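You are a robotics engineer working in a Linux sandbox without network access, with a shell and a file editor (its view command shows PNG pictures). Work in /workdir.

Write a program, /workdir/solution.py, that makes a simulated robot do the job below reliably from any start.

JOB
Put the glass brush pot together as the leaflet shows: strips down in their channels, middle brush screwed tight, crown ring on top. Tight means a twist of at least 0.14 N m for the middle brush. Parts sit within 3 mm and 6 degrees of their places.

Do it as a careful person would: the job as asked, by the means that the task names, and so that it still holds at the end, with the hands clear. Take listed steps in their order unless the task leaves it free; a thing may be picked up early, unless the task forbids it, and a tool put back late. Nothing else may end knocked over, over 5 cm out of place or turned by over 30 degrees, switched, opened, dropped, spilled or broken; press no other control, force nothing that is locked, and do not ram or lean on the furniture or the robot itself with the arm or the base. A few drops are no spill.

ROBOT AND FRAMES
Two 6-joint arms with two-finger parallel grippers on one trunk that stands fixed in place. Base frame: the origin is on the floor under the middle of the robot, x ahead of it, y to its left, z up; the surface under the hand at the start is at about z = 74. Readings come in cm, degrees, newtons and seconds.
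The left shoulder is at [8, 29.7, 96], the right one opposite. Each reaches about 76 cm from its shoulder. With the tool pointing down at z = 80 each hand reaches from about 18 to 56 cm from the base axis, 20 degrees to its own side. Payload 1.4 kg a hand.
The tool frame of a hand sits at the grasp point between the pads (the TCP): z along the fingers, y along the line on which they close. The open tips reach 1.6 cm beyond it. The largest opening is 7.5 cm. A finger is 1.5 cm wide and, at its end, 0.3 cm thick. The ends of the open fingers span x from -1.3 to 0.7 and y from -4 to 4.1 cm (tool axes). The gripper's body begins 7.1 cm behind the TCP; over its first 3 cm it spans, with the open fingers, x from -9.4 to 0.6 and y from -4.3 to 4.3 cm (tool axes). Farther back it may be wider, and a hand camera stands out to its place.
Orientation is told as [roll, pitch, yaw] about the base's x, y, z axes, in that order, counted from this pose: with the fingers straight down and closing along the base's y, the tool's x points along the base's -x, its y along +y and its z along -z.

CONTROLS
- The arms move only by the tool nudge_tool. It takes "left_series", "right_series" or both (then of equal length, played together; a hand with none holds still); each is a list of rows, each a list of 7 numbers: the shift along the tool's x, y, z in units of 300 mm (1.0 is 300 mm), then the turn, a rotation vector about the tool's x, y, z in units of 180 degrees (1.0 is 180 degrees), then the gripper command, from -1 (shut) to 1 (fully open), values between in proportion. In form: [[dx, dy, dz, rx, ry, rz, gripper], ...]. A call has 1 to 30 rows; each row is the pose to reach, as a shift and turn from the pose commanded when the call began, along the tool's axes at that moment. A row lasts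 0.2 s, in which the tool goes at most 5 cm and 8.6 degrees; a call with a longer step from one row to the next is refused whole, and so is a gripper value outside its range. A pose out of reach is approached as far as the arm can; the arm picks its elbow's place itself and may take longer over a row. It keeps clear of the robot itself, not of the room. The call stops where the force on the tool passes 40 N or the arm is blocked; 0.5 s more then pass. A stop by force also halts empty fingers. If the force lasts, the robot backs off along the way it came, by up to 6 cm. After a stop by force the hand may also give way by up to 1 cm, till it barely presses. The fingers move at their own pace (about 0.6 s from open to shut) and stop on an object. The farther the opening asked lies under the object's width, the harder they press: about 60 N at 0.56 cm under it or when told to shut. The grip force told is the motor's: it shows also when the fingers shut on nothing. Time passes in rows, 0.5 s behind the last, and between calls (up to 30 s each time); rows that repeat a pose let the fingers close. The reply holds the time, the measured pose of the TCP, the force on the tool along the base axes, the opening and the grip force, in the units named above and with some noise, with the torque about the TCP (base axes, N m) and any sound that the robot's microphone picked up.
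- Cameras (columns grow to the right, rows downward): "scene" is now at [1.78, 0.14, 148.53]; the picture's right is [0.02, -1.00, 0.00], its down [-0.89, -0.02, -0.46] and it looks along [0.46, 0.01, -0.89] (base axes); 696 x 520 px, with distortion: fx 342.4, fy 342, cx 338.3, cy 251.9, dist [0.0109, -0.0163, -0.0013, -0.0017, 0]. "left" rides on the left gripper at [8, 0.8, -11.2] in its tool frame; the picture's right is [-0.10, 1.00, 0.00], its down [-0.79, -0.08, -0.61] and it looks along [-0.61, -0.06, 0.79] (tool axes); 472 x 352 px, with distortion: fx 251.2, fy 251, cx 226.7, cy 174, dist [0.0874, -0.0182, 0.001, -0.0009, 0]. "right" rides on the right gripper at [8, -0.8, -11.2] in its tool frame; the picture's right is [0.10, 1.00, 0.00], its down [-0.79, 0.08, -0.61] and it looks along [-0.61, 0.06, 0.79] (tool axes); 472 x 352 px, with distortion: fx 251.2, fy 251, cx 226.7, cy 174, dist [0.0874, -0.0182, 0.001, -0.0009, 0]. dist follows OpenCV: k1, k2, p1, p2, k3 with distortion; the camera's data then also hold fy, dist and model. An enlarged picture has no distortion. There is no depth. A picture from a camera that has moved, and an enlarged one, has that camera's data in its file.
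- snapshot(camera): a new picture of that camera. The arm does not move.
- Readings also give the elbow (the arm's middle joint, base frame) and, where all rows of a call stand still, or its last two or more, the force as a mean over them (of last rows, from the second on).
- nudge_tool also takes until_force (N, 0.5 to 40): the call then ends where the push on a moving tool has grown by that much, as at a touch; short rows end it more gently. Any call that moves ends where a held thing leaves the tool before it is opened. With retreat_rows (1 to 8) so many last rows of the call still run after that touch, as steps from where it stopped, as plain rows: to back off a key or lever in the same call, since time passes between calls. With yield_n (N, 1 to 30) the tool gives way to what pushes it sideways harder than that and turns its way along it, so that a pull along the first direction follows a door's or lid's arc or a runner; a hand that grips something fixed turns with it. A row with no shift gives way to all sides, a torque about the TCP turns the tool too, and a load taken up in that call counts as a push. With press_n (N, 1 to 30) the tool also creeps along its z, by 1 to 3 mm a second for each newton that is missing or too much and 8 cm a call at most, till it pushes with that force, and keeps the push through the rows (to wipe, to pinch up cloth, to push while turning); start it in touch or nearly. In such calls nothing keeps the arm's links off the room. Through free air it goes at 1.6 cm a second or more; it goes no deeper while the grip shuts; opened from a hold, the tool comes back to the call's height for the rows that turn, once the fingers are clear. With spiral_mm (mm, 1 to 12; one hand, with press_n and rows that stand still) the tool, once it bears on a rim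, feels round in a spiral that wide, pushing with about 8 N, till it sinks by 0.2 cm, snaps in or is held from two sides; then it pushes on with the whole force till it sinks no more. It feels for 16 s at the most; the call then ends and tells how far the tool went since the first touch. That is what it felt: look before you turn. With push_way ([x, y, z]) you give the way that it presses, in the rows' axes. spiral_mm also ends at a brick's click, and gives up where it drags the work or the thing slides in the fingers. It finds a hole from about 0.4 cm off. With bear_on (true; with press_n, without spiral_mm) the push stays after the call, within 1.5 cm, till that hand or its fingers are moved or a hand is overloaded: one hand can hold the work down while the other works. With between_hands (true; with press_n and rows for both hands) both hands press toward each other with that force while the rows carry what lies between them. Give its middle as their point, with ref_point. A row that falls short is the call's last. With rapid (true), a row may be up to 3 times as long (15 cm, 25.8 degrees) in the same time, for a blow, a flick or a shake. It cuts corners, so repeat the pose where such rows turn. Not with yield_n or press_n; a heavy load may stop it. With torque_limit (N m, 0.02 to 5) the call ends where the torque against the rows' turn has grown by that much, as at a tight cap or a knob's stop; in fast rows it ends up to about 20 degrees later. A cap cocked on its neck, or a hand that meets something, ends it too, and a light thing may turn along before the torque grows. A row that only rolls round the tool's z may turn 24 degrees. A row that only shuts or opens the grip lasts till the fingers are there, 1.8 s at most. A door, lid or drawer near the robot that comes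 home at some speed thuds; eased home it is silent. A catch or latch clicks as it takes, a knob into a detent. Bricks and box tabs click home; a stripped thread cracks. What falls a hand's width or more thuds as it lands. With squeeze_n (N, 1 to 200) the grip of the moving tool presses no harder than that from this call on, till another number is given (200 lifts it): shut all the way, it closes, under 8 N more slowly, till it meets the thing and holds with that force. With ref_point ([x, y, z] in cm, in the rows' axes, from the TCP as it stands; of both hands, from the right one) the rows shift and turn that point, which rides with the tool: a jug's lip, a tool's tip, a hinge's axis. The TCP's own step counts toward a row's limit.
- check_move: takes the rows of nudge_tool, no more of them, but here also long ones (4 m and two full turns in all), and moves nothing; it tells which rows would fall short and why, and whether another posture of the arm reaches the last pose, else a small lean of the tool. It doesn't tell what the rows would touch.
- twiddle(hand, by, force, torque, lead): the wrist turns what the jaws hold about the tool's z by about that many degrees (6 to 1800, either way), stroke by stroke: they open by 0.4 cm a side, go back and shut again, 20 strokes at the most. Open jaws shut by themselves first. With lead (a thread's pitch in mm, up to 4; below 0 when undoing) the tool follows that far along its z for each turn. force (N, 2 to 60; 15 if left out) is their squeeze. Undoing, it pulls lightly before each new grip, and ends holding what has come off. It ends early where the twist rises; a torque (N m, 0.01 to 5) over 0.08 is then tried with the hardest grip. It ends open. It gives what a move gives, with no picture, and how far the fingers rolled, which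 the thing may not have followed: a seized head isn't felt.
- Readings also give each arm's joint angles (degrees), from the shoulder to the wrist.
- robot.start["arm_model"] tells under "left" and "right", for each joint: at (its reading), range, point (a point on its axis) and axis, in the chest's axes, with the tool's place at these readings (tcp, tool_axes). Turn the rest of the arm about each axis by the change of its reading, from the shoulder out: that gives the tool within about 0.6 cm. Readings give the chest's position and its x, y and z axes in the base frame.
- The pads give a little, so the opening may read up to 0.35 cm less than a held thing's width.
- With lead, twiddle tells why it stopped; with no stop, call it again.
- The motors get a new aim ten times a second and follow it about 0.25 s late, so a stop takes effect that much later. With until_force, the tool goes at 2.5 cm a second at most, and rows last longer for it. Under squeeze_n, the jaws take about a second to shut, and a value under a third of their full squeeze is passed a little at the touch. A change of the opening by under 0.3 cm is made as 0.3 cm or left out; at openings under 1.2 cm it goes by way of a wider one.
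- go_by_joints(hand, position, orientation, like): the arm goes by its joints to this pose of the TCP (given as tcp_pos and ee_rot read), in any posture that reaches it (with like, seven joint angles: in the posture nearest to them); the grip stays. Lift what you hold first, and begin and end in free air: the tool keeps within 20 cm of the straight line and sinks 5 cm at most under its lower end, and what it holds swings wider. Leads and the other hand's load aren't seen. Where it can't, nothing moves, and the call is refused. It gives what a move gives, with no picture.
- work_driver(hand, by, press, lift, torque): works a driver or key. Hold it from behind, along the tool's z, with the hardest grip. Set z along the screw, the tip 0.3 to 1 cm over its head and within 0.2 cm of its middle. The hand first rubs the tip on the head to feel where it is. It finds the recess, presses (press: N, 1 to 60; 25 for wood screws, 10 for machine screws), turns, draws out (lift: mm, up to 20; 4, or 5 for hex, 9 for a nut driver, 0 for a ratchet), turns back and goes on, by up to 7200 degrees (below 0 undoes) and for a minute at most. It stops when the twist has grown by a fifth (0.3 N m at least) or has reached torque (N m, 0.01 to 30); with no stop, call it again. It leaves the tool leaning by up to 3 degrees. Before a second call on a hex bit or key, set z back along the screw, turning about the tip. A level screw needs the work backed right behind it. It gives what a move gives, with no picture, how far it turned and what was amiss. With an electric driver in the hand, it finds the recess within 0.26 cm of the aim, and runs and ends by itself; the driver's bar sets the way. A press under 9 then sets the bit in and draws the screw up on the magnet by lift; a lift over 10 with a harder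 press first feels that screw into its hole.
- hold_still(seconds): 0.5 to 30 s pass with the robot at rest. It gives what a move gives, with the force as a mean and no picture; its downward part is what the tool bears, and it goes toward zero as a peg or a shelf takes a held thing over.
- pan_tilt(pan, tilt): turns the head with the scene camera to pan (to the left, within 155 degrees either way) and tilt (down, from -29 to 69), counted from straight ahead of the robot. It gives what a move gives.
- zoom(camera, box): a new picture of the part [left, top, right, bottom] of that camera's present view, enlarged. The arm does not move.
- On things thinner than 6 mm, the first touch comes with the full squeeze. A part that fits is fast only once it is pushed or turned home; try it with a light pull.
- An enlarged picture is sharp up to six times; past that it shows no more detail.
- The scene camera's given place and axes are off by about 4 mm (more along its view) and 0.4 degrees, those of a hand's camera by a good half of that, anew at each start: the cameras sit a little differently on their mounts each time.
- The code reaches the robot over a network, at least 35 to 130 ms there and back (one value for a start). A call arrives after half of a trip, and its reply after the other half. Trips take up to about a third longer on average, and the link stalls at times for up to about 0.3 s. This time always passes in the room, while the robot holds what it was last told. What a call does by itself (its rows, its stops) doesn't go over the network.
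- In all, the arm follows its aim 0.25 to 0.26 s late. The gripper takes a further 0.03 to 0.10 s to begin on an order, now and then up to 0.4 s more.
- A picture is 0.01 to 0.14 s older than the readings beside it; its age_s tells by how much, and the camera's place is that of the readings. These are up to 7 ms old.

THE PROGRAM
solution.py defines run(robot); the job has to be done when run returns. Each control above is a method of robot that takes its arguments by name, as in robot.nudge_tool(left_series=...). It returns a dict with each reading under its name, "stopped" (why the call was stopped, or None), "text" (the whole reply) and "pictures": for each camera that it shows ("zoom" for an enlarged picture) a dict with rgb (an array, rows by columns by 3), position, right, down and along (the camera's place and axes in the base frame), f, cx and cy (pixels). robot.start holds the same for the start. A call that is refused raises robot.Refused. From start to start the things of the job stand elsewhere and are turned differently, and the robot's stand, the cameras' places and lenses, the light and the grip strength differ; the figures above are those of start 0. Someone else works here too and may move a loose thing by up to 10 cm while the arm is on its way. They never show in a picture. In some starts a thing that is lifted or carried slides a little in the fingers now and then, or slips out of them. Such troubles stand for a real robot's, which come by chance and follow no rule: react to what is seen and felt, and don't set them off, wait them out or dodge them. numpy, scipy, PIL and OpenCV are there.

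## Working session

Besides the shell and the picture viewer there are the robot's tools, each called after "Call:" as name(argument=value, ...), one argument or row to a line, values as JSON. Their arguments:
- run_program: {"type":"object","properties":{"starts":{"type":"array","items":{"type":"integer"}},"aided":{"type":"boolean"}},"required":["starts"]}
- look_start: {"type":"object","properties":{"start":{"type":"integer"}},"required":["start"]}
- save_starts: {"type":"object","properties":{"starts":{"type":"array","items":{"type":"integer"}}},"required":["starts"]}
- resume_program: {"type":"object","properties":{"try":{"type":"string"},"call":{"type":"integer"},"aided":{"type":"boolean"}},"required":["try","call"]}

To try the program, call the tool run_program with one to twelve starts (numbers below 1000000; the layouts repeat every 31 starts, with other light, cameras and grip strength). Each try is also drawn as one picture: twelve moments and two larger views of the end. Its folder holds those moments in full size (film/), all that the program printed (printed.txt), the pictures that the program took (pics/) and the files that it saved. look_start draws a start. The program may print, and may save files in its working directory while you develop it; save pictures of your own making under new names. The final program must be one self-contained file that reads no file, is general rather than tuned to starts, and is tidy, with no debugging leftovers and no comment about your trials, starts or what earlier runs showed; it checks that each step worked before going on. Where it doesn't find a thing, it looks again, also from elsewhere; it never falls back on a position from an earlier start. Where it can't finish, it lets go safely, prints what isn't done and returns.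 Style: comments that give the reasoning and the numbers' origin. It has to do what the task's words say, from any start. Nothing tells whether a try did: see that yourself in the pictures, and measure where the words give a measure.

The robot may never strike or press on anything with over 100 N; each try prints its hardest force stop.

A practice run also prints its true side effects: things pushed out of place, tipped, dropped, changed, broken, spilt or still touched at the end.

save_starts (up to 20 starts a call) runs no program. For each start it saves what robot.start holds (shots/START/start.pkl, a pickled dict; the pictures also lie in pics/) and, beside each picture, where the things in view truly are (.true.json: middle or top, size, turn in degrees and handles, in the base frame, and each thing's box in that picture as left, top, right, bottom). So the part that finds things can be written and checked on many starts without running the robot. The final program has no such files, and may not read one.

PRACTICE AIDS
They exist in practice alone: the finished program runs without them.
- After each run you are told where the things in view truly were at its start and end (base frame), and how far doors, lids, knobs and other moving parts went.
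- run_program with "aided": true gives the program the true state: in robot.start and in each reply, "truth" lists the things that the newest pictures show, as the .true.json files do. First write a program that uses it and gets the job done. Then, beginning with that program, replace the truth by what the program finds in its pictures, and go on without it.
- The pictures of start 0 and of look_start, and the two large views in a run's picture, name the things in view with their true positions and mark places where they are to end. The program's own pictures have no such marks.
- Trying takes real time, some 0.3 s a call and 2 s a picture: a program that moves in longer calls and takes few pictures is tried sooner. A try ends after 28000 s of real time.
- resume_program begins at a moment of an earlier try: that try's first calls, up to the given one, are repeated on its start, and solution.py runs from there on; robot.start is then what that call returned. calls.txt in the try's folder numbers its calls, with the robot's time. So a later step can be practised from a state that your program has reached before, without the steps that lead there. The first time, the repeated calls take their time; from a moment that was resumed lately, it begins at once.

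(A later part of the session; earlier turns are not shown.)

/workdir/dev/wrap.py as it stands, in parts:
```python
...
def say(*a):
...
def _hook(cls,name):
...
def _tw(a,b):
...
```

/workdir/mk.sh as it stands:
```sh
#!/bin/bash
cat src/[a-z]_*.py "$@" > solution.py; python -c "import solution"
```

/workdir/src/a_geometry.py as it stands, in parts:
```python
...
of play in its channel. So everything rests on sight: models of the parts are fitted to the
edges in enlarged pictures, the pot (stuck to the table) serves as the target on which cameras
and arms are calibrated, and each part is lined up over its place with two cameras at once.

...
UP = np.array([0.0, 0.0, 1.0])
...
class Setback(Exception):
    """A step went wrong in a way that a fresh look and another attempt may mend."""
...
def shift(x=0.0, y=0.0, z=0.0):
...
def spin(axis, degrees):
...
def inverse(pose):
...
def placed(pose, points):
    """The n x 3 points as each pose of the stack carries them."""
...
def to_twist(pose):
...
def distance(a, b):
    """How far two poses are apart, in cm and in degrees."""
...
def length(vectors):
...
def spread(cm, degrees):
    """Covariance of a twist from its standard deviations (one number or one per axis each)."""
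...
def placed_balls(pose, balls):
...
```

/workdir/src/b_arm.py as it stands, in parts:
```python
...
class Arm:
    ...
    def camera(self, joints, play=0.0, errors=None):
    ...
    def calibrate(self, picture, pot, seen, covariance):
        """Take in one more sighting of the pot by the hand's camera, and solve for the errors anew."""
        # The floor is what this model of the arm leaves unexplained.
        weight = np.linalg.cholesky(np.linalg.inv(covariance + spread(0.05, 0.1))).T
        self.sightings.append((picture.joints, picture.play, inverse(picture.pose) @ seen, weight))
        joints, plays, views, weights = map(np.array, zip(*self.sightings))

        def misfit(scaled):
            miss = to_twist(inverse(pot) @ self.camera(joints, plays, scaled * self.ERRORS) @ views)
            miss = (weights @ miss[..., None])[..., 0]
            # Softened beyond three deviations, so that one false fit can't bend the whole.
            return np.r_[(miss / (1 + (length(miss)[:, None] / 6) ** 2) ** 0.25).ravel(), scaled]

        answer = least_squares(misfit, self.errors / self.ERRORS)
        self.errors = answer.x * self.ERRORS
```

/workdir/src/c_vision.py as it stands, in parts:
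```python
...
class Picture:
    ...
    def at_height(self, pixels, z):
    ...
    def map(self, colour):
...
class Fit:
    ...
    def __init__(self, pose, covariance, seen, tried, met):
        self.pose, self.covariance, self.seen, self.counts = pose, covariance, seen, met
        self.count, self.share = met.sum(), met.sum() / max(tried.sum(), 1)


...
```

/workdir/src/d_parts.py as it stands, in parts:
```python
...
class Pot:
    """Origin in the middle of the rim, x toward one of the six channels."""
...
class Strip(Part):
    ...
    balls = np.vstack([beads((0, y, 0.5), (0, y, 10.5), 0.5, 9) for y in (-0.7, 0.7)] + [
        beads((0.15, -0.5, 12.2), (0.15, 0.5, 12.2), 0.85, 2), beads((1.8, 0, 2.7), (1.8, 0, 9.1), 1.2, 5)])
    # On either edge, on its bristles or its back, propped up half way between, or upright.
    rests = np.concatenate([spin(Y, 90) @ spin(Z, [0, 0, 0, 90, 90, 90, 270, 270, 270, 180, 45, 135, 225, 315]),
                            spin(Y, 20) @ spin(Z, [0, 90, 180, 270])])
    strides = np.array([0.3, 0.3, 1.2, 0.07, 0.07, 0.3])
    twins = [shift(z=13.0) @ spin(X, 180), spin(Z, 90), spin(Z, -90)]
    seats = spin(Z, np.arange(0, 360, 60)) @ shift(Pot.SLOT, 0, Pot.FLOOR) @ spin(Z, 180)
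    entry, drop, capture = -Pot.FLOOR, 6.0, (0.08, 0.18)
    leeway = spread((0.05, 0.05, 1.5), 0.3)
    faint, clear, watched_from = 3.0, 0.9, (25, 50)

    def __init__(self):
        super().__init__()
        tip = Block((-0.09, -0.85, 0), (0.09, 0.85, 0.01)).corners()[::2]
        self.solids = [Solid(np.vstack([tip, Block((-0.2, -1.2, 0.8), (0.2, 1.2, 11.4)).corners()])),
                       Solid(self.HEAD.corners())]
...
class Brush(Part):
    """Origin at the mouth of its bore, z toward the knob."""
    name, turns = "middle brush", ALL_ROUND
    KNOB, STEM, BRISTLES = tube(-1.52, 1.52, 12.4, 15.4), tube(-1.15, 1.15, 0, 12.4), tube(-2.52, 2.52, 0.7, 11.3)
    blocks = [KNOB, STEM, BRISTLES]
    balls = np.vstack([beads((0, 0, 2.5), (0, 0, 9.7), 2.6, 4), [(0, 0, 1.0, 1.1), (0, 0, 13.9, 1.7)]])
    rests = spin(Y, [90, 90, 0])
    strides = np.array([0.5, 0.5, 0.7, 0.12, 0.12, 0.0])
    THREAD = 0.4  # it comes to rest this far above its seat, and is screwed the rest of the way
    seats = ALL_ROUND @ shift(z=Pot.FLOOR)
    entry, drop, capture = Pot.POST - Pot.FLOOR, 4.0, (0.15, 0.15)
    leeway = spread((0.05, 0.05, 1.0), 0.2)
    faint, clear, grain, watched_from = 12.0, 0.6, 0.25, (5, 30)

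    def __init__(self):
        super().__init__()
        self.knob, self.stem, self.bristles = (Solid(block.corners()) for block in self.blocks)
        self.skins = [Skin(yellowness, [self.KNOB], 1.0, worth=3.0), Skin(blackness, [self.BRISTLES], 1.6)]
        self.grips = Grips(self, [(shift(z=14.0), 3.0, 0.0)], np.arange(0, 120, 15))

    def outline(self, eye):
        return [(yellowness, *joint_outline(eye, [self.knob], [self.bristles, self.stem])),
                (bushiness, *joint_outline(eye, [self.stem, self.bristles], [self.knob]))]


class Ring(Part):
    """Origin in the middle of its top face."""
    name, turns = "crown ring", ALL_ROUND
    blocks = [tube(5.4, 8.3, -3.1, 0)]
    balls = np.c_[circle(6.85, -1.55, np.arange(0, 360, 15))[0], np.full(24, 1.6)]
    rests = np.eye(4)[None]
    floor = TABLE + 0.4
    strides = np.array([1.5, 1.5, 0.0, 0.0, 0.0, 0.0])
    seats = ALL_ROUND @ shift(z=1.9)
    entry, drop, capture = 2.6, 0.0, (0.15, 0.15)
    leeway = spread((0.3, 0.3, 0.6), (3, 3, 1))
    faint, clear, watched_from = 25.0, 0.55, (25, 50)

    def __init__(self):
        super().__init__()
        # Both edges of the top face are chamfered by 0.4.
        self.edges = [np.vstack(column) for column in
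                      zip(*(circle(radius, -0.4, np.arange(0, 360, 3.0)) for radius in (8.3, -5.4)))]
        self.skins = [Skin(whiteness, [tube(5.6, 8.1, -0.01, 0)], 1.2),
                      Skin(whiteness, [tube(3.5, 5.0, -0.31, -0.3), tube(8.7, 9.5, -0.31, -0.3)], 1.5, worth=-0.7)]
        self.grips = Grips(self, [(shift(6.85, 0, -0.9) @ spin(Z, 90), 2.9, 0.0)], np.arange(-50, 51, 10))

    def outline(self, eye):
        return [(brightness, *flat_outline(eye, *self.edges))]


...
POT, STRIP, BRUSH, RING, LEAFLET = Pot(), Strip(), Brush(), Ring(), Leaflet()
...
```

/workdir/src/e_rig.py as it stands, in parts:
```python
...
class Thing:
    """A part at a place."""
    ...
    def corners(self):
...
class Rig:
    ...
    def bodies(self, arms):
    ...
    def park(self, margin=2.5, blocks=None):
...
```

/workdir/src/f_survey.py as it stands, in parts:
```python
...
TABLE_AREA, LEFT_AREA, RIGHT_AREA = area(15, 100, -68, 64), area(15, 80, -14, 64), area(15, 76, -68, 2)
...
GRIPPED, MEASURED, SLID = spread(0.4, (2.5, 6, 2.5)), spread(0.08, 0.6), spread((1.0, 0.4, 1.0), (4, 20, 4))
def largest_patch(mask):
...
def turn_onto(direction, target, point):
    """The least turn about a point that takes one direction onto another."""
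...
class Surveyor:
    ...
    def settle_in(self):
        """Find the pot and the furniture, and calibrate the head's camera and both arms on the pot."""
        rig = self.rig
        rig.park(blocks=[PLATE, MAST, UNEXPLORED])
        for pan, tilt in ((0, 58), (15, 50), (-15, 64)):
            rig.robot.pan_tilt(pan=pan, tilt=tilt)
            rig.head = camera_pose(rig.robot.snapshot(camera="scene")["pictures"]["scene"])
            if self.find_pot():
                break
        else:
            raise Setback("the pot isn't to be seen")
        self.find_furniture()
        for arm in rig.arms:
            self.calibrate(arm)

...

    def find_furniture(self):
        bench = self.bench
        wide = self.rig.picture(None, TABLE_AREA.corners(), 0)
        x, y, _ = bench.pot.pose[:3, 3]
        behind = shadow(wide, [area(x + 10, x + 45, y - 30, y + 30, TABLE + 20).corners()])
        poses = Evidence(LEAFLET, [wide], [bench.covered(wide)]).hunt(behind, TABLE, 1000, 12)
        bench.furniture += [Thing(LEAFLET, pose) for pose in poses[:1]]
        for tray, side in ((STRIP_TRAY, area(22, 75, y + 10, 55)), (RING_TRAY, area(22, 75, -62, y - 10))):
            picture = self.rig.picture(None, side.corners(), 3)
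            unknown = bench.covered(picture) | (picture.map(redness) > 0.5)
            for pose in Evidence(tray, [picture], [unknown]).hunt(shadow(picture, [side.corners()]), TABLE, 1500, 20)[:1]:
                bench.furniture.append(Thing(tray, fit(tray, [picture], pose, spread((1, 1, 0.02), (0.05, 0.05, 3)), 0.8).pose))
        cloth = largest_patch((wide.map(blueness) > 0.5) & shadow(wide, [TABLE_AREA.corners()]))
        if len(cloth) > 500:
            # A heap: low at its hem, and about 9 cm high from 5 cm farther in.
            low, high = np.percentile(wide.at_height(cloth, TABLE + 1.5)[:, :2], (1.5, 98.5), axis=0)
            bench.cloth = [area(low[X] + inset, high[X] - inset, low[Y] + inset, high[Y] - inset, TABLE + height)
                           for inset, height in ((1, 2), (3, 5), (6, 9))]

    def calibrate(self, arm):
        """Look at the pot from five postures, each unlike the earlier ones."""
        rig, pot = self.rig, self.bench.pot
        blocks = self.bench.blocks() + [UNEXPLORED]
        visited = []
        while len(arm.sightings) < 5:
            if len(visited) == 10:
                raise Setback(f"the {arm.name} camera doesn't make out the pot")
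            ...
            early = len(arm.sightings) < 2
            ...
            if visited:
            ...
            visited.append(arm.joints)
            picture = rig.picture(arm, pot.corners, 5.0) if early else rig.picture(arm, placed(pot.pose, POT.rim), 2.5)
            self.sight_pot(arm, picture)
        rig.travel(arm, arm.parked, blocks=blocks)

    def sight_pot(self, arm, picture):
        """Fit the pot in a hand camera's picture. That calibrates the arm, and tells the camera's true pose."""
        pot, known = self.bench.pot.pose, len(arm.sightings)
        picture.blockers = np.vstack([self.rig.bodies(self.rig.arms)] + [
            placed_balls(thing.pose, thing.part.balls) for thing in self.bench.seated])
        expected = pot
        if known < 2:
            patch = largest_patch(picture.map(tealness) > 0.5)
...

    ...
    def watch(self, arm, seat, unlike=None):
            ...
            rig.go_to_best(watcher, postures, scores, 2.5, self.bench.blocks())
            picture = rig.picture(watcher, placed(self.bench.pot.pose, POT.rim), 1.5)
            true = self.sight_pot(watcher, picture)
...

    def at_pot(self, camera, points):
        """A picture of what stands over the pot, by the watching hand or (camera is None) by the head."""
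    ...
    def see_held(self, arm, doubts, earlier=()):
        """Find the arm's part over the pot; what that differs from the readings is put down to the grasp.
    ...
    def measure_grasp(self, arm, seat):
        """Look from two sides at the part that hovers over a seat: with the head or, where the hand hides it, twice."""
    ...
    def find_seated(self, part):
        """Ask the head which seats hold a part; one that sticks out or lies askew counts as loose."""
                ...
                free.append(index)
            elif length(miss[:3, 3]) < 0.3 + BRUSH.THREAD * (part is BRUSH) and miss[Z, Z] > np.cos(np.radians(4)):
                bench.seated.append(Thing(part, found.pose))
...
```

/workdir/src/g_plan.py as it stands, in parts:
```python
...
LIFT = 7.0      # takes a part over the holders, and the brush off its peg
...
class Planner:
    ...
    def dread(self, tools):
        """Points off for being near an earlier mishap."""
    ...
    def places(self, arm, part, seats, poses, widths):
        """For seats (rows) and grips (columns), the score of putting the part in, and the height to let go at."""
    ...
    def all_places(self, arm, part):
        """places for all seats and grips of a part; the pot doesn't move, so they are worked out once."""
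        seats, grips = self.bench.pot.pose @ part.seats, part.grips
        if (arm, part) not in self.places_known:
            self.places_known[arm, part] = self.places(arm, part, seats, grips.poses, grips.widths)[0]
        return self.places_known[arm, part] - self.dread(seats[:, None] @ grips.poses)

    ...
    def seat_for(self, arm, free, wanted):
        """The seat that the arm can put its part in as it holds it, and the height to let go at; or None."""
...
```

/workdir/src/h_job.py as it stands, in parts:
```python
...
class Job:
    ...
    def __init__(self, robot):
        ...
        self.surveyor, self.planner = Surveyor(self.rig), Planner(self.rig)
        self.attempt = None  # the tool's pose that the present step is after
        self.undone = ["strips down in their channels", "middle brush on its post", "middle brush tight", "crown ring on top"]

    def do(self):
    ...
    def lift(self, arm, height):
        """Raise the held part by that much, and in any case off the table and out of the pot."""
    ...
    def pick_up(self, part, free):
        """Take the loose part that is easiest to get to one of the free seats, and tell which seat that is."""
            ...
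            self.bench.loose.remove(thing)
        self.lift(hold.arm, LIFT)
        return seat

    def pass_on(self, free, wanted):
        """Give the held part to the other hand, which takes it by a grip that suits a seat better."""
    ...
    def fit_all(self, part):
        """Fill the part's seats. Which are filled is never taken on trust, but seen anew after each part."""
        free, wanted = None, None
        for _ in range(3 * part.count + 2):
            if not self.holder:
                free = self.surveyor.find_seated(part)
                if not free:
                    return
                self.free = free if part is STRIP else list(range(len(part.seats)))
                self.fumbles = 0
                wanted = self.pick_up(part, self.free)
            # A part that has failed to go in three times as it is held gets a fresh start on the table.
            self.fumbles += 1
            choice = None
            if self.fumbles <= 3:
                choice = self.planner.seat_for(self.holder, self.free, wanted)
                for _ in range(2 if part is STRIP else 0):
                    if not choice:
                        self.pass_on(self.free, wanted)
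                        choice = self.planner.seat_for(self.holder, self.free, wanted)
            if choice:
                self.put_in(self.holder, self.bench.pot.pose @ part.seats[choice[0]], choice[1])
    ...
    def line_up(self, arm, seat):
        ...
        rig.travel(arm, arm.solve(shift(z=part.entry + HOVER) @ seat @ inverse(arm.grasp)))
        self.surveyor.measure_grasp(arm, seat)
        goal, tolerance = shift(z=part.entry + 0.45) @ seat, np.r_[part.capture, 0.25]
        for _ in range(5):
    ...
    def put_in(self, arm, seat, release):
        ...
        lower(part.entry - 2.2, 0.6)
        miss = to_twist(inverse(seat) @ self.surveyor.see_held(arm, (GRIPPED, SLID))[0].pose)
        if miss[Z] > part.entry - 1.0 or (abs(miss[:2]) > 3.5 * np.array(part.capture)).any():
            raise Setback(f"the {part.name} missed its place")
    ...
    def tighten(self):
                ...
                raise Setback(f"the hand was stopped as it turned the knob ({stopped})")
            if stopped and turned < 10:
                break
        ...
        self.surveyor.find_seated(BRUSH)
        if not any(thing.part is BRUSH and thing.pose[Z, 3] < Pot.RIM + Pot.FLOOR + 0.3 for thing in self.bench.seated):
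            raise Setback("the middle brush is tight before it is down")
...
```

```bash
cd /workdir && cat dev/wrap.py dev/e8.py dev/lib.py dev/fake.py dev/ed.py
```

```text
# ---- development wrapper
import pickle, time as _time, traceback
np.set_printoptions(precision=2,suppress=True,linewidth=200)
_LOG=[];_T0=_time.time();_C0=_time.process_time();_STATE={'calls':0,'truth':None,'t':0,'pics':0}
def say(*a):
    line=f'[{_STATE["calls"]} t{_STATE["t"]:.0f} r{_time.time()-_T0:.0f} c{_time.process_time()-_C0:.0f}] '+' '.join(f'{x:.2f}' if isinstance(x,(float,np.floating)) else str(x) for x in a)
    open('trace.txt','a').write(line+'\n')
def _pack(p): return dict(rgb=p.raw,f=p.focal,cx=p.centre[0],cy=p.centre[1],pose=p.pose.copy(),balance=p.balance,blockers=p.blockers,joints=p.joints,play=p.play,n=p.n)
_pinit=Picture.__init__
def _init(self,data,pose,balance,blockers):
    _pinit(self,data,pose,balance,blockers);self.raw=cv2.imencode('.jpg',np.asarray(data['rgb']),[cv2.IMWRITE_JPEG_QUALITY,98,cv2.IMWRITE_JPEG_SAMPLING_FACTOR,cv2.IMWRITE_JPEG_SAMPLING_FACTOR_444])[1];self.balance=balance;self.n=_STATE['calls']
Picture.__init__=_init
def keep(kind,**kw):
    with open('log.pkl','ab') as f: pickle.dump(dict(kind=kind,n=_STATE['calls'],truth=_STATE['truth'],**kw),f)
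class _Proxy:
    def __init__(s,r): s._r=r;s.start=r.start;s.Refused=r.Refused
    def __getattr__(s,name):
        f=getattr(s._r,name)
        def g(**kw):
            r=f(**kw);_STATE['calls']+=1;_STATE['t']=r.get('t',_STATE['t'])
            if r.get('truth'): _STATE['truth']=r['truth']
            extra=[l for l in r['text'].split('\n') if l.strip() and l.split(':')[0] not in r and 'allow a turn' not in l and 'pics/' not in l and not l.startswith(('chest','head pan'))]
            if name not in('zoom','snapshot') and (r.get('stopped') or extra): say('   !',name,r.get('stopped'),' | '.join(extra)[:300])
            _STATE['last']=r
            return r
        return g
def _things(ts): return [(_name(t.part),t.pose.copy()) for t in ts]
def _name(p): return [k for k in('POT','STRIP','BRUSH','RING','LEAFLET','STRIP_TRAY','RING_TRAY') if globals()[k] is p][0]
def _bench(b): return dict(pot=b.pot.pose,furniture=_things(b.furniture),cloth=[(c.low,c.high) for c in b.cloth],loose=_things(b.loose),seated=_things(b.seated))
def _state(rig): return dict(bench=_bench(rig.bench),head=rig.head,arms=[dict(errors=a.errors,joints=a.joints,aim=a.aim,gap=a.gap,opening=a.opening,grasp=a.grasp,part=a.part and _name(a.part),mount=a.mount,play=a.play) for a in rig.arms])
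def _hook(cls,name):
    def deco(f):
        old=getattr(cls,name)
        setattr(cls,name,lambda self,*a,**k:f(old,self,*a,**k))
    return deco
def _tw(a,b):
    t=to_twist(inverse(a)@b);return f'{t[:3]} {np.degrees(t[3:]).round(1)}'
def _gname(p,w): return 'w%.1f z%.1f lean%.0f'%(w,placed(p,[(0,0,.9)])[0,2],np.degrees(np.arccos(-p[2,2])))
@_hook(Arm,'calibrate')
def _(old,self,picture,pot,seen,cov):
    old(self,picture,pot,seen,cov)
    keep('cal',arm=self.name,sighting=self.sightings[-1],pot=pot)
    if len(self.sightings)>4: say('cal',self.name,len(self.sightings),'before',_tw(pot,seen),'after',_tw(pot,self.camera(picture.joints,picture.play)@inverse(picture.pose)@seen))
@_hook(Surveyor,'locate')
def _(old,self,rough,pictures):
    f=old(self,rough,pictures)
    keep('locate',part=_name(rough.part),rough=rough.pose,pictures=[_pack(p) for p in pictures],bench=_bench(self.bench),pose=f and f.pose,seen=f and f.seen)
    say('located',_name(rough.part),*([None] if f is None else (placed(f.pose,[rough.part.middle])[0],'z',f.pose[:3,2],'x',f.pose[:3,0],'share',f.share,'like',f.likeness)))
    return f
@_hook(Surveyor,'recognise')
def _(old,self,part,pictures,expected,covariance,*a,**k):
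    f=old(self,part,pictures,expected,covariance,*a,**k)
    keep('recognise',part=_name(part),expected=expected,covariance=covariance,pictures=[_pack(p) for p in pictures],pose=f.pose,seen=f.seen,**_state(self.rig))
    say('  recog',_name(part),_tw(expected,f.pose),'share',f.share,f.counts,'like',f.likeness,'sd',np.sqrt(np.diag(f.covariance))[:3])
    return f
@_hook(Rig,'send')
def _(old,self,arm,path,**k):
    aim,q=arm.aim.copy(),arm.joints.copy();s=old(self,arm,path,**k)
    keep('send',arm=arm.name,aim0=aim,q0=q,path=np.array(path),q=arm.joints.copy(),force=arm.force,torque=arm.torque,gap=arm.gap,opening=arm.opening,stopped=s,options=k,held=bool(arm.part),t=_STATE['t'])
    return s
@_hook(Rig,'reach')
def _(old,self,arm,tool,*a,**k):
    n=_STATE['calls']
    try: return old(self,arm,tool,*a,**k)
    finally: say('  reach',arm.name,_STATE['calls']-n,'calls, off',(arm.tool-tool)[:3,3],distance(arm.tool,tool)[1],'F',arm.force)
@_hook(Job,'take')
def _(old,self,hold,thing):
    say('TAKE',hold.arm.name,_name(thing.part),placed(thing.pose,[thing.part.middle])[0],_gname(hold.pose,hold.width),'open',hold.opening,'q',hold.arm.solve(thing.pose@hold.pose).round())
    keep('take',hold=hold.pose,pose=thing.pose,**_state(self.rig))
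    old(self,hold,thing);say('  gap',hold.arm.gap)
@_hook(Job,'line_up')
def _(old,self,arm,seat):
    say('LINE UP',arm.name,seat[:3,3],'q',arm.solve(shift(z=arm.part.entry)@seat@inverse(arm.grasp)).round());return old(self,arm,seat)
@_hook(Planner,'choose')
def _(old,self,part,free):
    keep('choose',part=_name(part),free=list(free),mishaps=list(self.mishaps),**_state(self.rig));return old(self,part,free)
@_hook(Surveyor,'sight_pot')
def _(old,self,arm,picture):
    r=old(self,arm,picture)
    if r is None: say('  POT NOT SEEN',arm.name);keep('nopot',pictures=[_pack(picture)],**_state(self.rig))
    return r
def _tr(word):
    return [{k:v for k,v in t.items() if k not in('box','size','boxes')} for t in (_STATE['truth'] or []) if word in str(t.get('name',t))]

def _b(word): return [(t['centre'],t['yaw'],t['tilt']) for t in (_STATE['truth'] or []) if word in t['name']]
def _terr(rig,part,pose):
    T=[t for t in (_STATE['truth'] or []) if part.name in t['name']];P=[t for t in (_STATE['truth'] or []) if t['name']=='brush pot']
    if not T or not P: return ''
    c=placed(pose,[part.middle])[0];c[:2]+=np.array(P[0]['centre'][:2])-rig.bench.pot.pose[:2,3]
    return min((c-t['centre'] for t in T),key=length)
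@_hook(Surveyor,'see_held')
def _(old,self,arm,*a):
    r=old(self,arm,*a);say('  held off seat',_tw(_STATE['seat'],r[0].pose),'vs truth',_terr(self.rig,arm.part,r[0].pose));return r
@_hook(Job,'put_in')
def _(old,self,arm,seat,release):
    _STATE['seat']=seat;old(self,arm,seat,release);say('  released at',release)
_search=search
def search(model,pictures,expected,*a):
    f=_search(model,pictures,expected,*a)
    if model is not POT:
        _STATE.setdefault('seats',[]).append('%.2f/%d/%.2f'%(f.share,f.count,(inverse(expected)@f.pose)[2,3]));_STATE['seatpic']=pictures[0]
    return f
@_hook(Surveyor,'find_seated')
def _(old,self,part):
    _STATE['seats']=[];r=old(self,part);say('SEATS',part.name,r,*_STATE['seats']);keep('seats',part=_name(part),pictures=[_pack(_STATE['seatpic'])],**_state(self.rig));return r
@_hook(Job,'lay_down')
def _(old,self): say('LAY DOWN');return old(self)
_print=print
def print(*a): say('PRINT',*a);_print(*a)
_run=run
def run(robot):
    try: _run(_Proxy(robot))
    except Exception: say(traceback.format_exc());raise
    finally: say('done')
_glide=Rig.glide
def _g(self,arm,way,pace,**k):
    s=arm.tool;T0=arm.torque;r=_glide(self,arm,way,pace,**k)
    if 'torque_limit' in k:
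        self.picture(None,placed(self.bench.pot.pose,POT.rim),1);say('stroke',k,'turned',distance(s,arm.tool)[1],'gap',arm.gap,'T0',T0,'T',arm.torque,_b('middle'))
    return r
Rig.glide=_g
import glob
for f in sorted(glob.glob('/workdir/src/[a-z]_*.py')): exec(compile(open(f).read(),f,'exec'))
from dev.tools import survey, show, load, pics
import pickle,time,sys
np.set_printoptions(precision=2,suppress=True,linewidth=160)
def draw(pic,items,scale=2,im=None):
    if im is None: im=cv2.resize(np.clip(pic.rgb,0,255).astype(np.uint8),None,fx=scale,fy=scale,interpolation=cv2.INTER_CUBIC)
    for model,pose in items:
        for c,p,o in model.outline(placed(inverse(pose),[pic.eye])[0]):
            for u in (pic.project(placed(pose,p))+.5)*scale-.5: cv2.circle(im,tuple(np.round(np.clip(u,-1e4,1e4)*16).astype(int)),14,(255,255,0) if model is not BRUSH else (0,255,0),-1,cv2.LINE_AA,4)
        if model is STRIP:
            p,o=STRIP.tufts.outline(placed(inverse(pose),[pic.eye])[0])
            for u in (pic.project(placed(pose,p))+.5)*scale-.5: cv2.circle(im,tuple(np.round(np.clip(u,-1e4,1e4)*16).astype(int)),12,(0,255,255),-1,cv2.LINE_AA,4)
        for b in getattr(model,'fittings',[]):
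            for u in (pic.project(placed(pose,b.corners()))+.5)*scale-.5: cv2.circle(im,tuple(np.round(u*16).astype(int)),24,(0,255,0),-1,cv2.LINE_AA,4)
    return im
def log(path):
    out=[]
    with open(f'/workdir/runs/{path}/log.pkl','rb') as f:
        while True:
            try: out.append(pickle.load(f))
            except EOFError: return out
def unpack(d):
    d=dict(d);d['rgb']=cv2.imdecode(d['rgb'],-1);p=Picture(d,d['pose'],d['balance'],d['blockers']);p.joints,p.play=d['joints'],d['play'];return p
def unbench(d):
    b=Bench();th=lambda l:[Thing(globals()[n],p) for n,p in l]
    b.pot=Thing(POT,d['pot']);b.furniture=th(d['furniture']);b.cloth=[Block(*c) for c in d['cloth']];b.loose=th(d['loose']);b.seated=th(d['seated']);return b
"""Offline stand-in: ideal kinematics, vision stubbed. usage: fake.py run..."""
import os,sys,glob,pickle
os.makedirs('/tmp/fake',exist_ok=True)
for f in sorted(glob.glob('/workdir/src/[a-z]_*.py'))+['/workdir/dev/wrap.py']: exec(compile(open(f).read(),f,'exec'))
os.chdir('/tmp/fake')
_print=__import__('builtins').print
def say(*a): 
    if VERBOSE or str(a[0]).startswith(('SETB','Trace','RES','PRINT','LAY')): _print(f'[{_STATE["calls"]} t{_STATE["t"]:.0f} c{_time.process_time()-_C0:.0f}]',*a)
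def keep(*a,**k): pass
VERBOSE='-v' in sys.argv
class Fake:
    class Refused(Exception): pass
    def __init__(s):
        s.start=pickle.load(open('/workdir/shots/0/start.pkl','rb'));s.t=0;s.width={'left':0,'right':0}
        s.pose={n:frame(Rotation.from_euler('xyz',s.start[n+'_ee_rot'],degrees=True).as_matrix(),s.start[n+'_tcp_pos'])@TOOL_DOWN for n in('left','right')};s.gap={'left':7.5,'right':7.5}
    def reply(s):
        r=dict(t=s.t,stopped=None,text='',pictures={})
        for n,p in s.pose.items():
            r.update({n+'_tcp_pos':p[:3,3],n+'_ee_rot':Rotation.from_matrix((p@TOOL_DOWN)[:3,:3]).as_euler('xyz',degrees=True),n+'_contact_force':[0,0,0],n+'_wrist_torque':[0,0,0],n+'_finger_gap':s.gap[n]})
        return r
    def nudge_tool(s,**k):
        for n in('left','right'):
            rows=k.get(n+'_series')
            if rows:
                rows=np.array(rows);assert len(rows)<=30 and np.isfinite(rows).all()
                P=s.pose[n]@from_twist(np.c_[rows[:,:3]*30,rows[:,3:6]*np.pi]);Q=np.concatenate([s.pose[n][None],P])
                cm,dg=distance(Q[:-1],Q[1:]);m=3 if k.get('rapid') else 1
                assert cm.max()<=5*m and dg.max()<=8.6*m,(cm,dg)
                s.pose[n]=P[-1];s.gap[n]=max(3.75*(rows[-1,6]+1),s.width[n]);s.t+=.2*len(rows)+.6
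        r=s.reply()
        if 'torque_limit' in k:
            s.turns=getattr(s,'turns',0)+1
            if s.turns>2:
                for n in('left','right'):
                    if k.get(n+'_series'): s.pose[n]=Q[1]
                r=s.reply();r['stopped']='torque'
        return r
    def hold_still(s,**k): return s.reply()
    def zoom(s,camera,box):
        return dict(text='',pictures={'zoom':dict(rgb=np.zeros((20,20,3),np.uint8),f=100,cx=10,cy=10)})
class _F:
    def __init__(s,p): s.pose=p;s.seen=[p,p];s.share=1;s.likeness=30;s.count=100;s.counts=[50,np.random.randint(60)];s.covariance=np.eye(6)*1e-4;s.merit=40
Surveyor.recognise=lambda self,part,pictures,expected,*a,**k:_F(expected)
Surveyor.sight_pot=lambda self,arm,picture:picture.pose
Surveyor.update=lambda self,part,count:self.rig.park()
Surveyor.settle_in=lambda self:None
def _fs(self,part):
    self.rig.park();return [i for i,s in enumerate(self.bench.pot.pose@part.seats[:part.count]) if not any(t.part is part and length(t.pose[:3,3]-s[:3,3])<1 for t in self.bench.seated)]
Surveyor.find_seated=_fs
@_hook(Job,'close_on')
def _(old,self,arm,tool,width,sq): self.rig.robot._r.width[arm.name]=width;return old(self,arm,tool,width,sq)
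def logs(path):
    out=[]
    with open(f'/workdir/runs/{path}/log.pkl','rb') as f:
        while True:
            try: out.append(pickle.load(f))
            except EOFError: return out
def mkjob(r):
    L=logs(r);e=[e for e in L if e['kind'] in('end','choose')][0];d=e['bench'];job=Job(_Proxy(Fake()));b=job.bench;th=lambda l:[Thing(globals()[n],p) for n,p in l]
    b.pot=Thing(POT,d['pot']);b.furniture=th(d['furniture']);b.cloth=[Block(*c) for c in d['cloth']];b.loose=th(d['loose']);job.rig.head=e['head']
    if r[:3]<='012':
        for t in [b.pot]+b.loose: t.pose=shift(z=.25)@t.pose
    for t in b.loose: t.pose=shift(z=max(0,TABLE-t.corners[:,2].min()))@t.pose
    job.rig.park(blocks=[PLATE,MAST,UNEXPLORED]);return job
if __name__=='__main__':
  for r in [a for a in sys.argv[1:] if a[0]!='-']:
    job=mkjob(r)
    try: job.do()
    except Exception: say(traceback.format_exc())
    say('RESULT',r,len(job.bench.seated))
def sub(path,a,b):
    path=path if '/' in path else [f for f in __import__('glob').glob('/workdir/src/*.py') if f.split('/')[-1].startswith(path)][0]
    s=open(path).read(); assert s.count(a)==1,(path,s.count(a),a); open(path,'w').write(s.replace(a,b))
def cut(path,a,b,new):
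    path=path if '/' in path else [f for f in __import__('glob').glob('/workdir/src/*.py') if f.split('/')[-1].startswith(path)][0]
    s=open(path).read(); assert s.count(a)==1,(path,s.count(a),a); i=s.index(a); j=len(s) if b is None else s.index(b,i+1); open(path,'w').write(s[:i]+new+s[j:])
```

```bash
cd /workdir && cp -r src src_bak1 && cat > /tmp/p1.py <<'EOF'
from dev.ed import *
sub('a','''edges in enlarged pictures, the pot (stuck to the table) serves as the target on which cameras
and arms are calibrated, and each part is lined up over its place with two cameras at once.''','''edges in enlarged pictures, the pot serves as the target on which cameras and arms are
calibrated, and each part is lined up over its place with two cameras at once.''')
sub('b','''        self.sightings.append((picture.joints, picture.play, inverse(picture.pose) @ seen, weight))
        joints, plays, views, weights = map(np.array, zip(*self.sightings))
''','''        self.sightings.append((picture.joints, picture.play, inverse(picture.pose) @ seen, weight, pot))
        joints, plays, views, weights, pots = map(np.array, zip(*self.sightings))
''')
sub('b','miss = to_twist(inverse(pot) @ self.camera(','miss = to_twist(inverse(pots) @ self.camera(')
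sub('c','''        self.count, self.share = met.sum(), met.sum() / max(tried.sum(), 1)''','''        self.tried, self.count, self.share = tried.sum(), met.sum(), met.sum() / max(tried.sum(), 1)''')
cut('f','''            if self.find_pot():
                break''','''    def find_furniture(self):''','''            found = self.find_pot(spread((1, 1, 0.5), (0.6, 0.6, 8)))
            if found:
                break
        else:
            raise Setback("the pot isn't to be seen")
        # The pot stands level at a known height, and that corrects the camera's given pose.
        correction = turn_onto(found.pose[:3, 2], UP, rig.head[:3, 3])
        correction[Z, 3] += Pot.RIM - (correction @ found.pose)[Z, 3]
        rig.head = correction @ rig.head
        self.bench.pot, self.bench.furniture = Thing(POT, correction @ found.pose), []
        self.find_furniture()
        for arm in rig.arms:
            self.calibrate(arm)

    def find_pot(self, covariance, least=0.75):
        """Fit the rim where the largest teal patch is; None unless this share of it is borne out."""
        wide = self.rig.picture(None, TABLE_AREA.corners(), 0)
        patch = largest_patch(wide.map(tealness) > 0.5)
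        if len(patch) < 500:
            return None
        x, y, _ = wide.at_height(patch.mean(0), Pot.RIM + Pot.FLOOR / 2)
        rough = shift(x, y, Pot.RIM)
        close = self.rig.picture(None, placed(rough, POT.rim), 2.0)
        found = max((fit(POT, [close], rough @ spin(Z, turn), covariance, 1.0) for turn in range(0, 60, 12)),
                    key=lambda found: found.share)
        return found if found.share > least else None

    def rim_picture(self, camera, margin):
        picture = self.rig.picture(camera, placed(self.bench.pot.pose, POT.rim), margin)
        picture.blockers = np.vstack([self.rig.bodies(self.rig.arms)] + [
            placed_balls(thing.pose, thing.part.balls) for thing in self.bench.seated])
        return picture

    def pot_now(self):
        """Where the head sees the pot, if near its known pose. Too little of the rim in view tells of no change."""
        pot = self.bench.pot.pose
        found = fit(POT, [self.rim_picture(None, 2.0)], pot, spread((0.3, 0.3, 0.01), (0.02, 0.02, 3)), 0.5)
        return pot if found.tried < 120 else found.pose if found.share > 0.6 else None

    def follow_pot(self):
        """The pot is loose too: note where it stands now, with all that it holds."""
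        bench, pose = self.bench, self.pot_now()
        if pose is None:
            found = self.find_pot(spread((1, 1, 0.01), (0.02, 0.02, 8)), 0.5)
            if not found:
                raise Setback("the pot isn't to be seen")
            pose = min(found.pose @ spin(Z, np.arange(0, 360, 60)), key=lambda pose: distance(pose, bench.pot.pose)[1])
        # Less than this is the scatter of the fit.
        if np.any(np.array(distance(pose, bench.pot.pose)) > (0.08, 0.7)):
            change = pose @ inverse(bench.pot.pose)
            for thing in [bench.pot] + bench.seated:
                thing.pose = change @ thing.pose

''')
sub('f','''            picture = rig.picture(arm, pot.corners, 5.0) if early else rig.picture(arm, placed(pot.pose, POT.rim), 2.5)
            self.sight_pot(arm, picture)''','''            self.sight_pot(arm, rig.picture(arm, pot.corners, 5.0) if early else self.rim_picture(arm, 2.5))''')
sub('f','''        picture.blockers = np.vstack([self.rig.bodies(self.rig.arms)] + [
            placed_balls(thing.pose, thing.part.balls) for thing in self.bench.seated])
        expected = pot
''','''        expected = pot
''')
sub('f','picture = rig.picture(watcher, placed(self.bench.pot.pose, POT.rim), 1.5)','picture = self.rim_picture(watcher, 1.5)')
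sub('f','''        rig.park()
        picture = self.at_pot(None''','''        rig.park()
        self.follow_pot()
        picture = self.at_pot(None''')
sub('f','''length(miss[:3, 3]) < 0.3 + BRUSH.THREAD * (part is BRUSH) and''','''length(miss[:3, 3]) < 0.3 + 2 * BRUSH.THREAD * (part is BRUSH) and''')
sub('g','''        """places for all seats and grips of a part; the pot doesn't move, so they are worked out once."""
        seats, grips = self.bench.pot.pose @ part.seats, part.grips
        if (arm, part) not in self.places_known:
            self.places_known[arm, part] = self.places(arm, part, seats, grips.poses, grips.widths)[0]
        return self.places_known[arm, part] - self.dread(seats[:, None] @ grips.poses)''','''        """places for all seats and grips of a part; they are worked out anew only if the pot has moved."""
        seats, grips = self.bench.pot.pose @ part.seats, part.grips
        key = arm, part, self.bench.pot.pose.tobytes()
        if key not in self.places_known:
            self.places_known[key] = self.places(arm, part, seats, grips.poses, grips.widths)[0]
        return self.places_known[key] - self.dread(seats[:, None] @ grips.poses)''')
sub('h','''        self.attempt = None  # the tool's pose that the present step is after
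''','''        self.attempt = None  # the tool's pose that the present step is after
        self.fumbles = 0     # how often the part now held has been tried
''')
cut('h','''        free, wanted = None, None
''','''            if choice:''','''        for _ in range(3 * part.count + 2):
            free = self.surveyor.find_seated(part)
            if not free:
                return
            # What is round may go on at any of its turns.
            free = free if part is STRIP else list(range(len(part.seats)))
            wanted = None if self.holder else self.pick_up(part, free)
            # A part that has failed to go in three times as it is held gets a fresh start on the table.
            self.fumbles += 1
            choice = None
            if self.fumbles <= 3:
                choice = self.planner.seat_for(self.holder, free, wanted)
                for _ in range(2 if part is STRIP else 0):
                    if not choice:
                        self.pass_on(free, wanted)
                        choice = self.planner.seat_for(self.holder, free, wanted)
''')
sub('h','''        self.lift(hold.arm, LIFT)
        return seat''','''        self.fumbles = 0
        self.lift(hold.arm, LIFT)
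        return seat''')
sub('h','''        self.surveyor.measure_grasp(arm, seat)
''','''        pot = self.surveyor.pot_now()
        if pot is None or distance(pot, self.bench.pot.pose)[0] > 0.3:
            raise Setback("the pot has been moved")
        self.surveyor.measure_grasp(arm, seat)
''')
sub('h','''        miss = to_twist(inverse(seat) @ self.surveyor.see_held(arm, (GRIPPED, SLID))[0].pose)
        if miss[Z] > part.entry - 1.0 or (abs(miss[:2]) > 3.5 * np.array(part.capture)).any():''','''        miss = to_twist(inverse(seat) @ self.surveyor.see_held(arm, (GRIPPED, SLID))[0].pose)
        if miss[Z] > part.entry - 1.0 or (abs(miss[:2]) > part.astray).any():''')
sub('d','entry, drop, capture = -Pot.FLOOR, 6.0, (0.08, 0.18)','entry, drop, capture, astray = -Pot.FLOOR, 6.0, (0.08, 0.18), (0.3, 0.6)')
sub('d','entry, drop, capture = Pot.POST - Pot.FLOOR, 4.0, (0.15, 0.15)','entry, drop, capture, astray = Pot.POST - Pot.FLOOR, 4.0, (0.15, 0.15), (1.1, 1.1)')
sub('d','entry, drop, capture = 2.6, 0.0, (0.15, 0.15)','entry, drop, capture, astray = 2.6, 0.0, (0.15, 0.15), (0.6, 0.6)')
sub('h','''            if stopped and turned < 10:''','''            # The soft wrist winds up by as much as 15 degrees before the twist is reached.
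            if stopped and turned < 20:''')
sub('h','''thing.pose[Z, 3] < Pot.RIM + Pot.FLOOR + 0.3 for''','''thing.pose[Z, 3] < Pot.RIM + Pot.FLOOR + 0.4 for''')
EOF
./py /tmp/p1.py
cat >> dev/wrap.py <<'EOF'
@_hook(Surveyor,'pot_now')
def _(old,self):
    global fit
    _fit=fit;got=[]
    def f2(*a,**k): got.append(_fit(*a,**k));return got[-1]
    fit=f2
    try: r=old(self)
    finally: fit=_fit
    say('  pot now',_tw(self.bench.pot.pose,got[0].pose),'share',got[0].share,'tried',got[0].tried);return r
EOF
sed -i 's/^Surveyor.settle_in=lambda self:None/Surveyor.settle_in=lambda self:None\nSurveyor.pot_now=lambda self:self.bench.pot.pose/' dev/fake.py
./mk.sh dev/wrap.py dev/e8.py && timeout 500 ./py dev/fake.py 012_start14; ls runs
```

```text
[295 t406 c39] RESULT 012_start14 8
002_start1
004_start0
005_start0
006_start0
007_start0
007_start3
008_start0
009_start0
009_start1
009_start10
009_start2
009_start3
009_start4
009_start5
009_start6
009_start7
009_start8
009_start9
010_start11
010_start12
010_start13
010_start14
010_start15
010_start16
010_start17
010_start18
010_start19
010_start20
011_start0
012_start13
012_start14
012_start17
012_start2
012_start3
012_start4
013_start0
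013_start13
013_start14
013_start3
014_start12
014_start14
014_start2
014_start3
015_start12
015_start16
015_start2
015_start3
```

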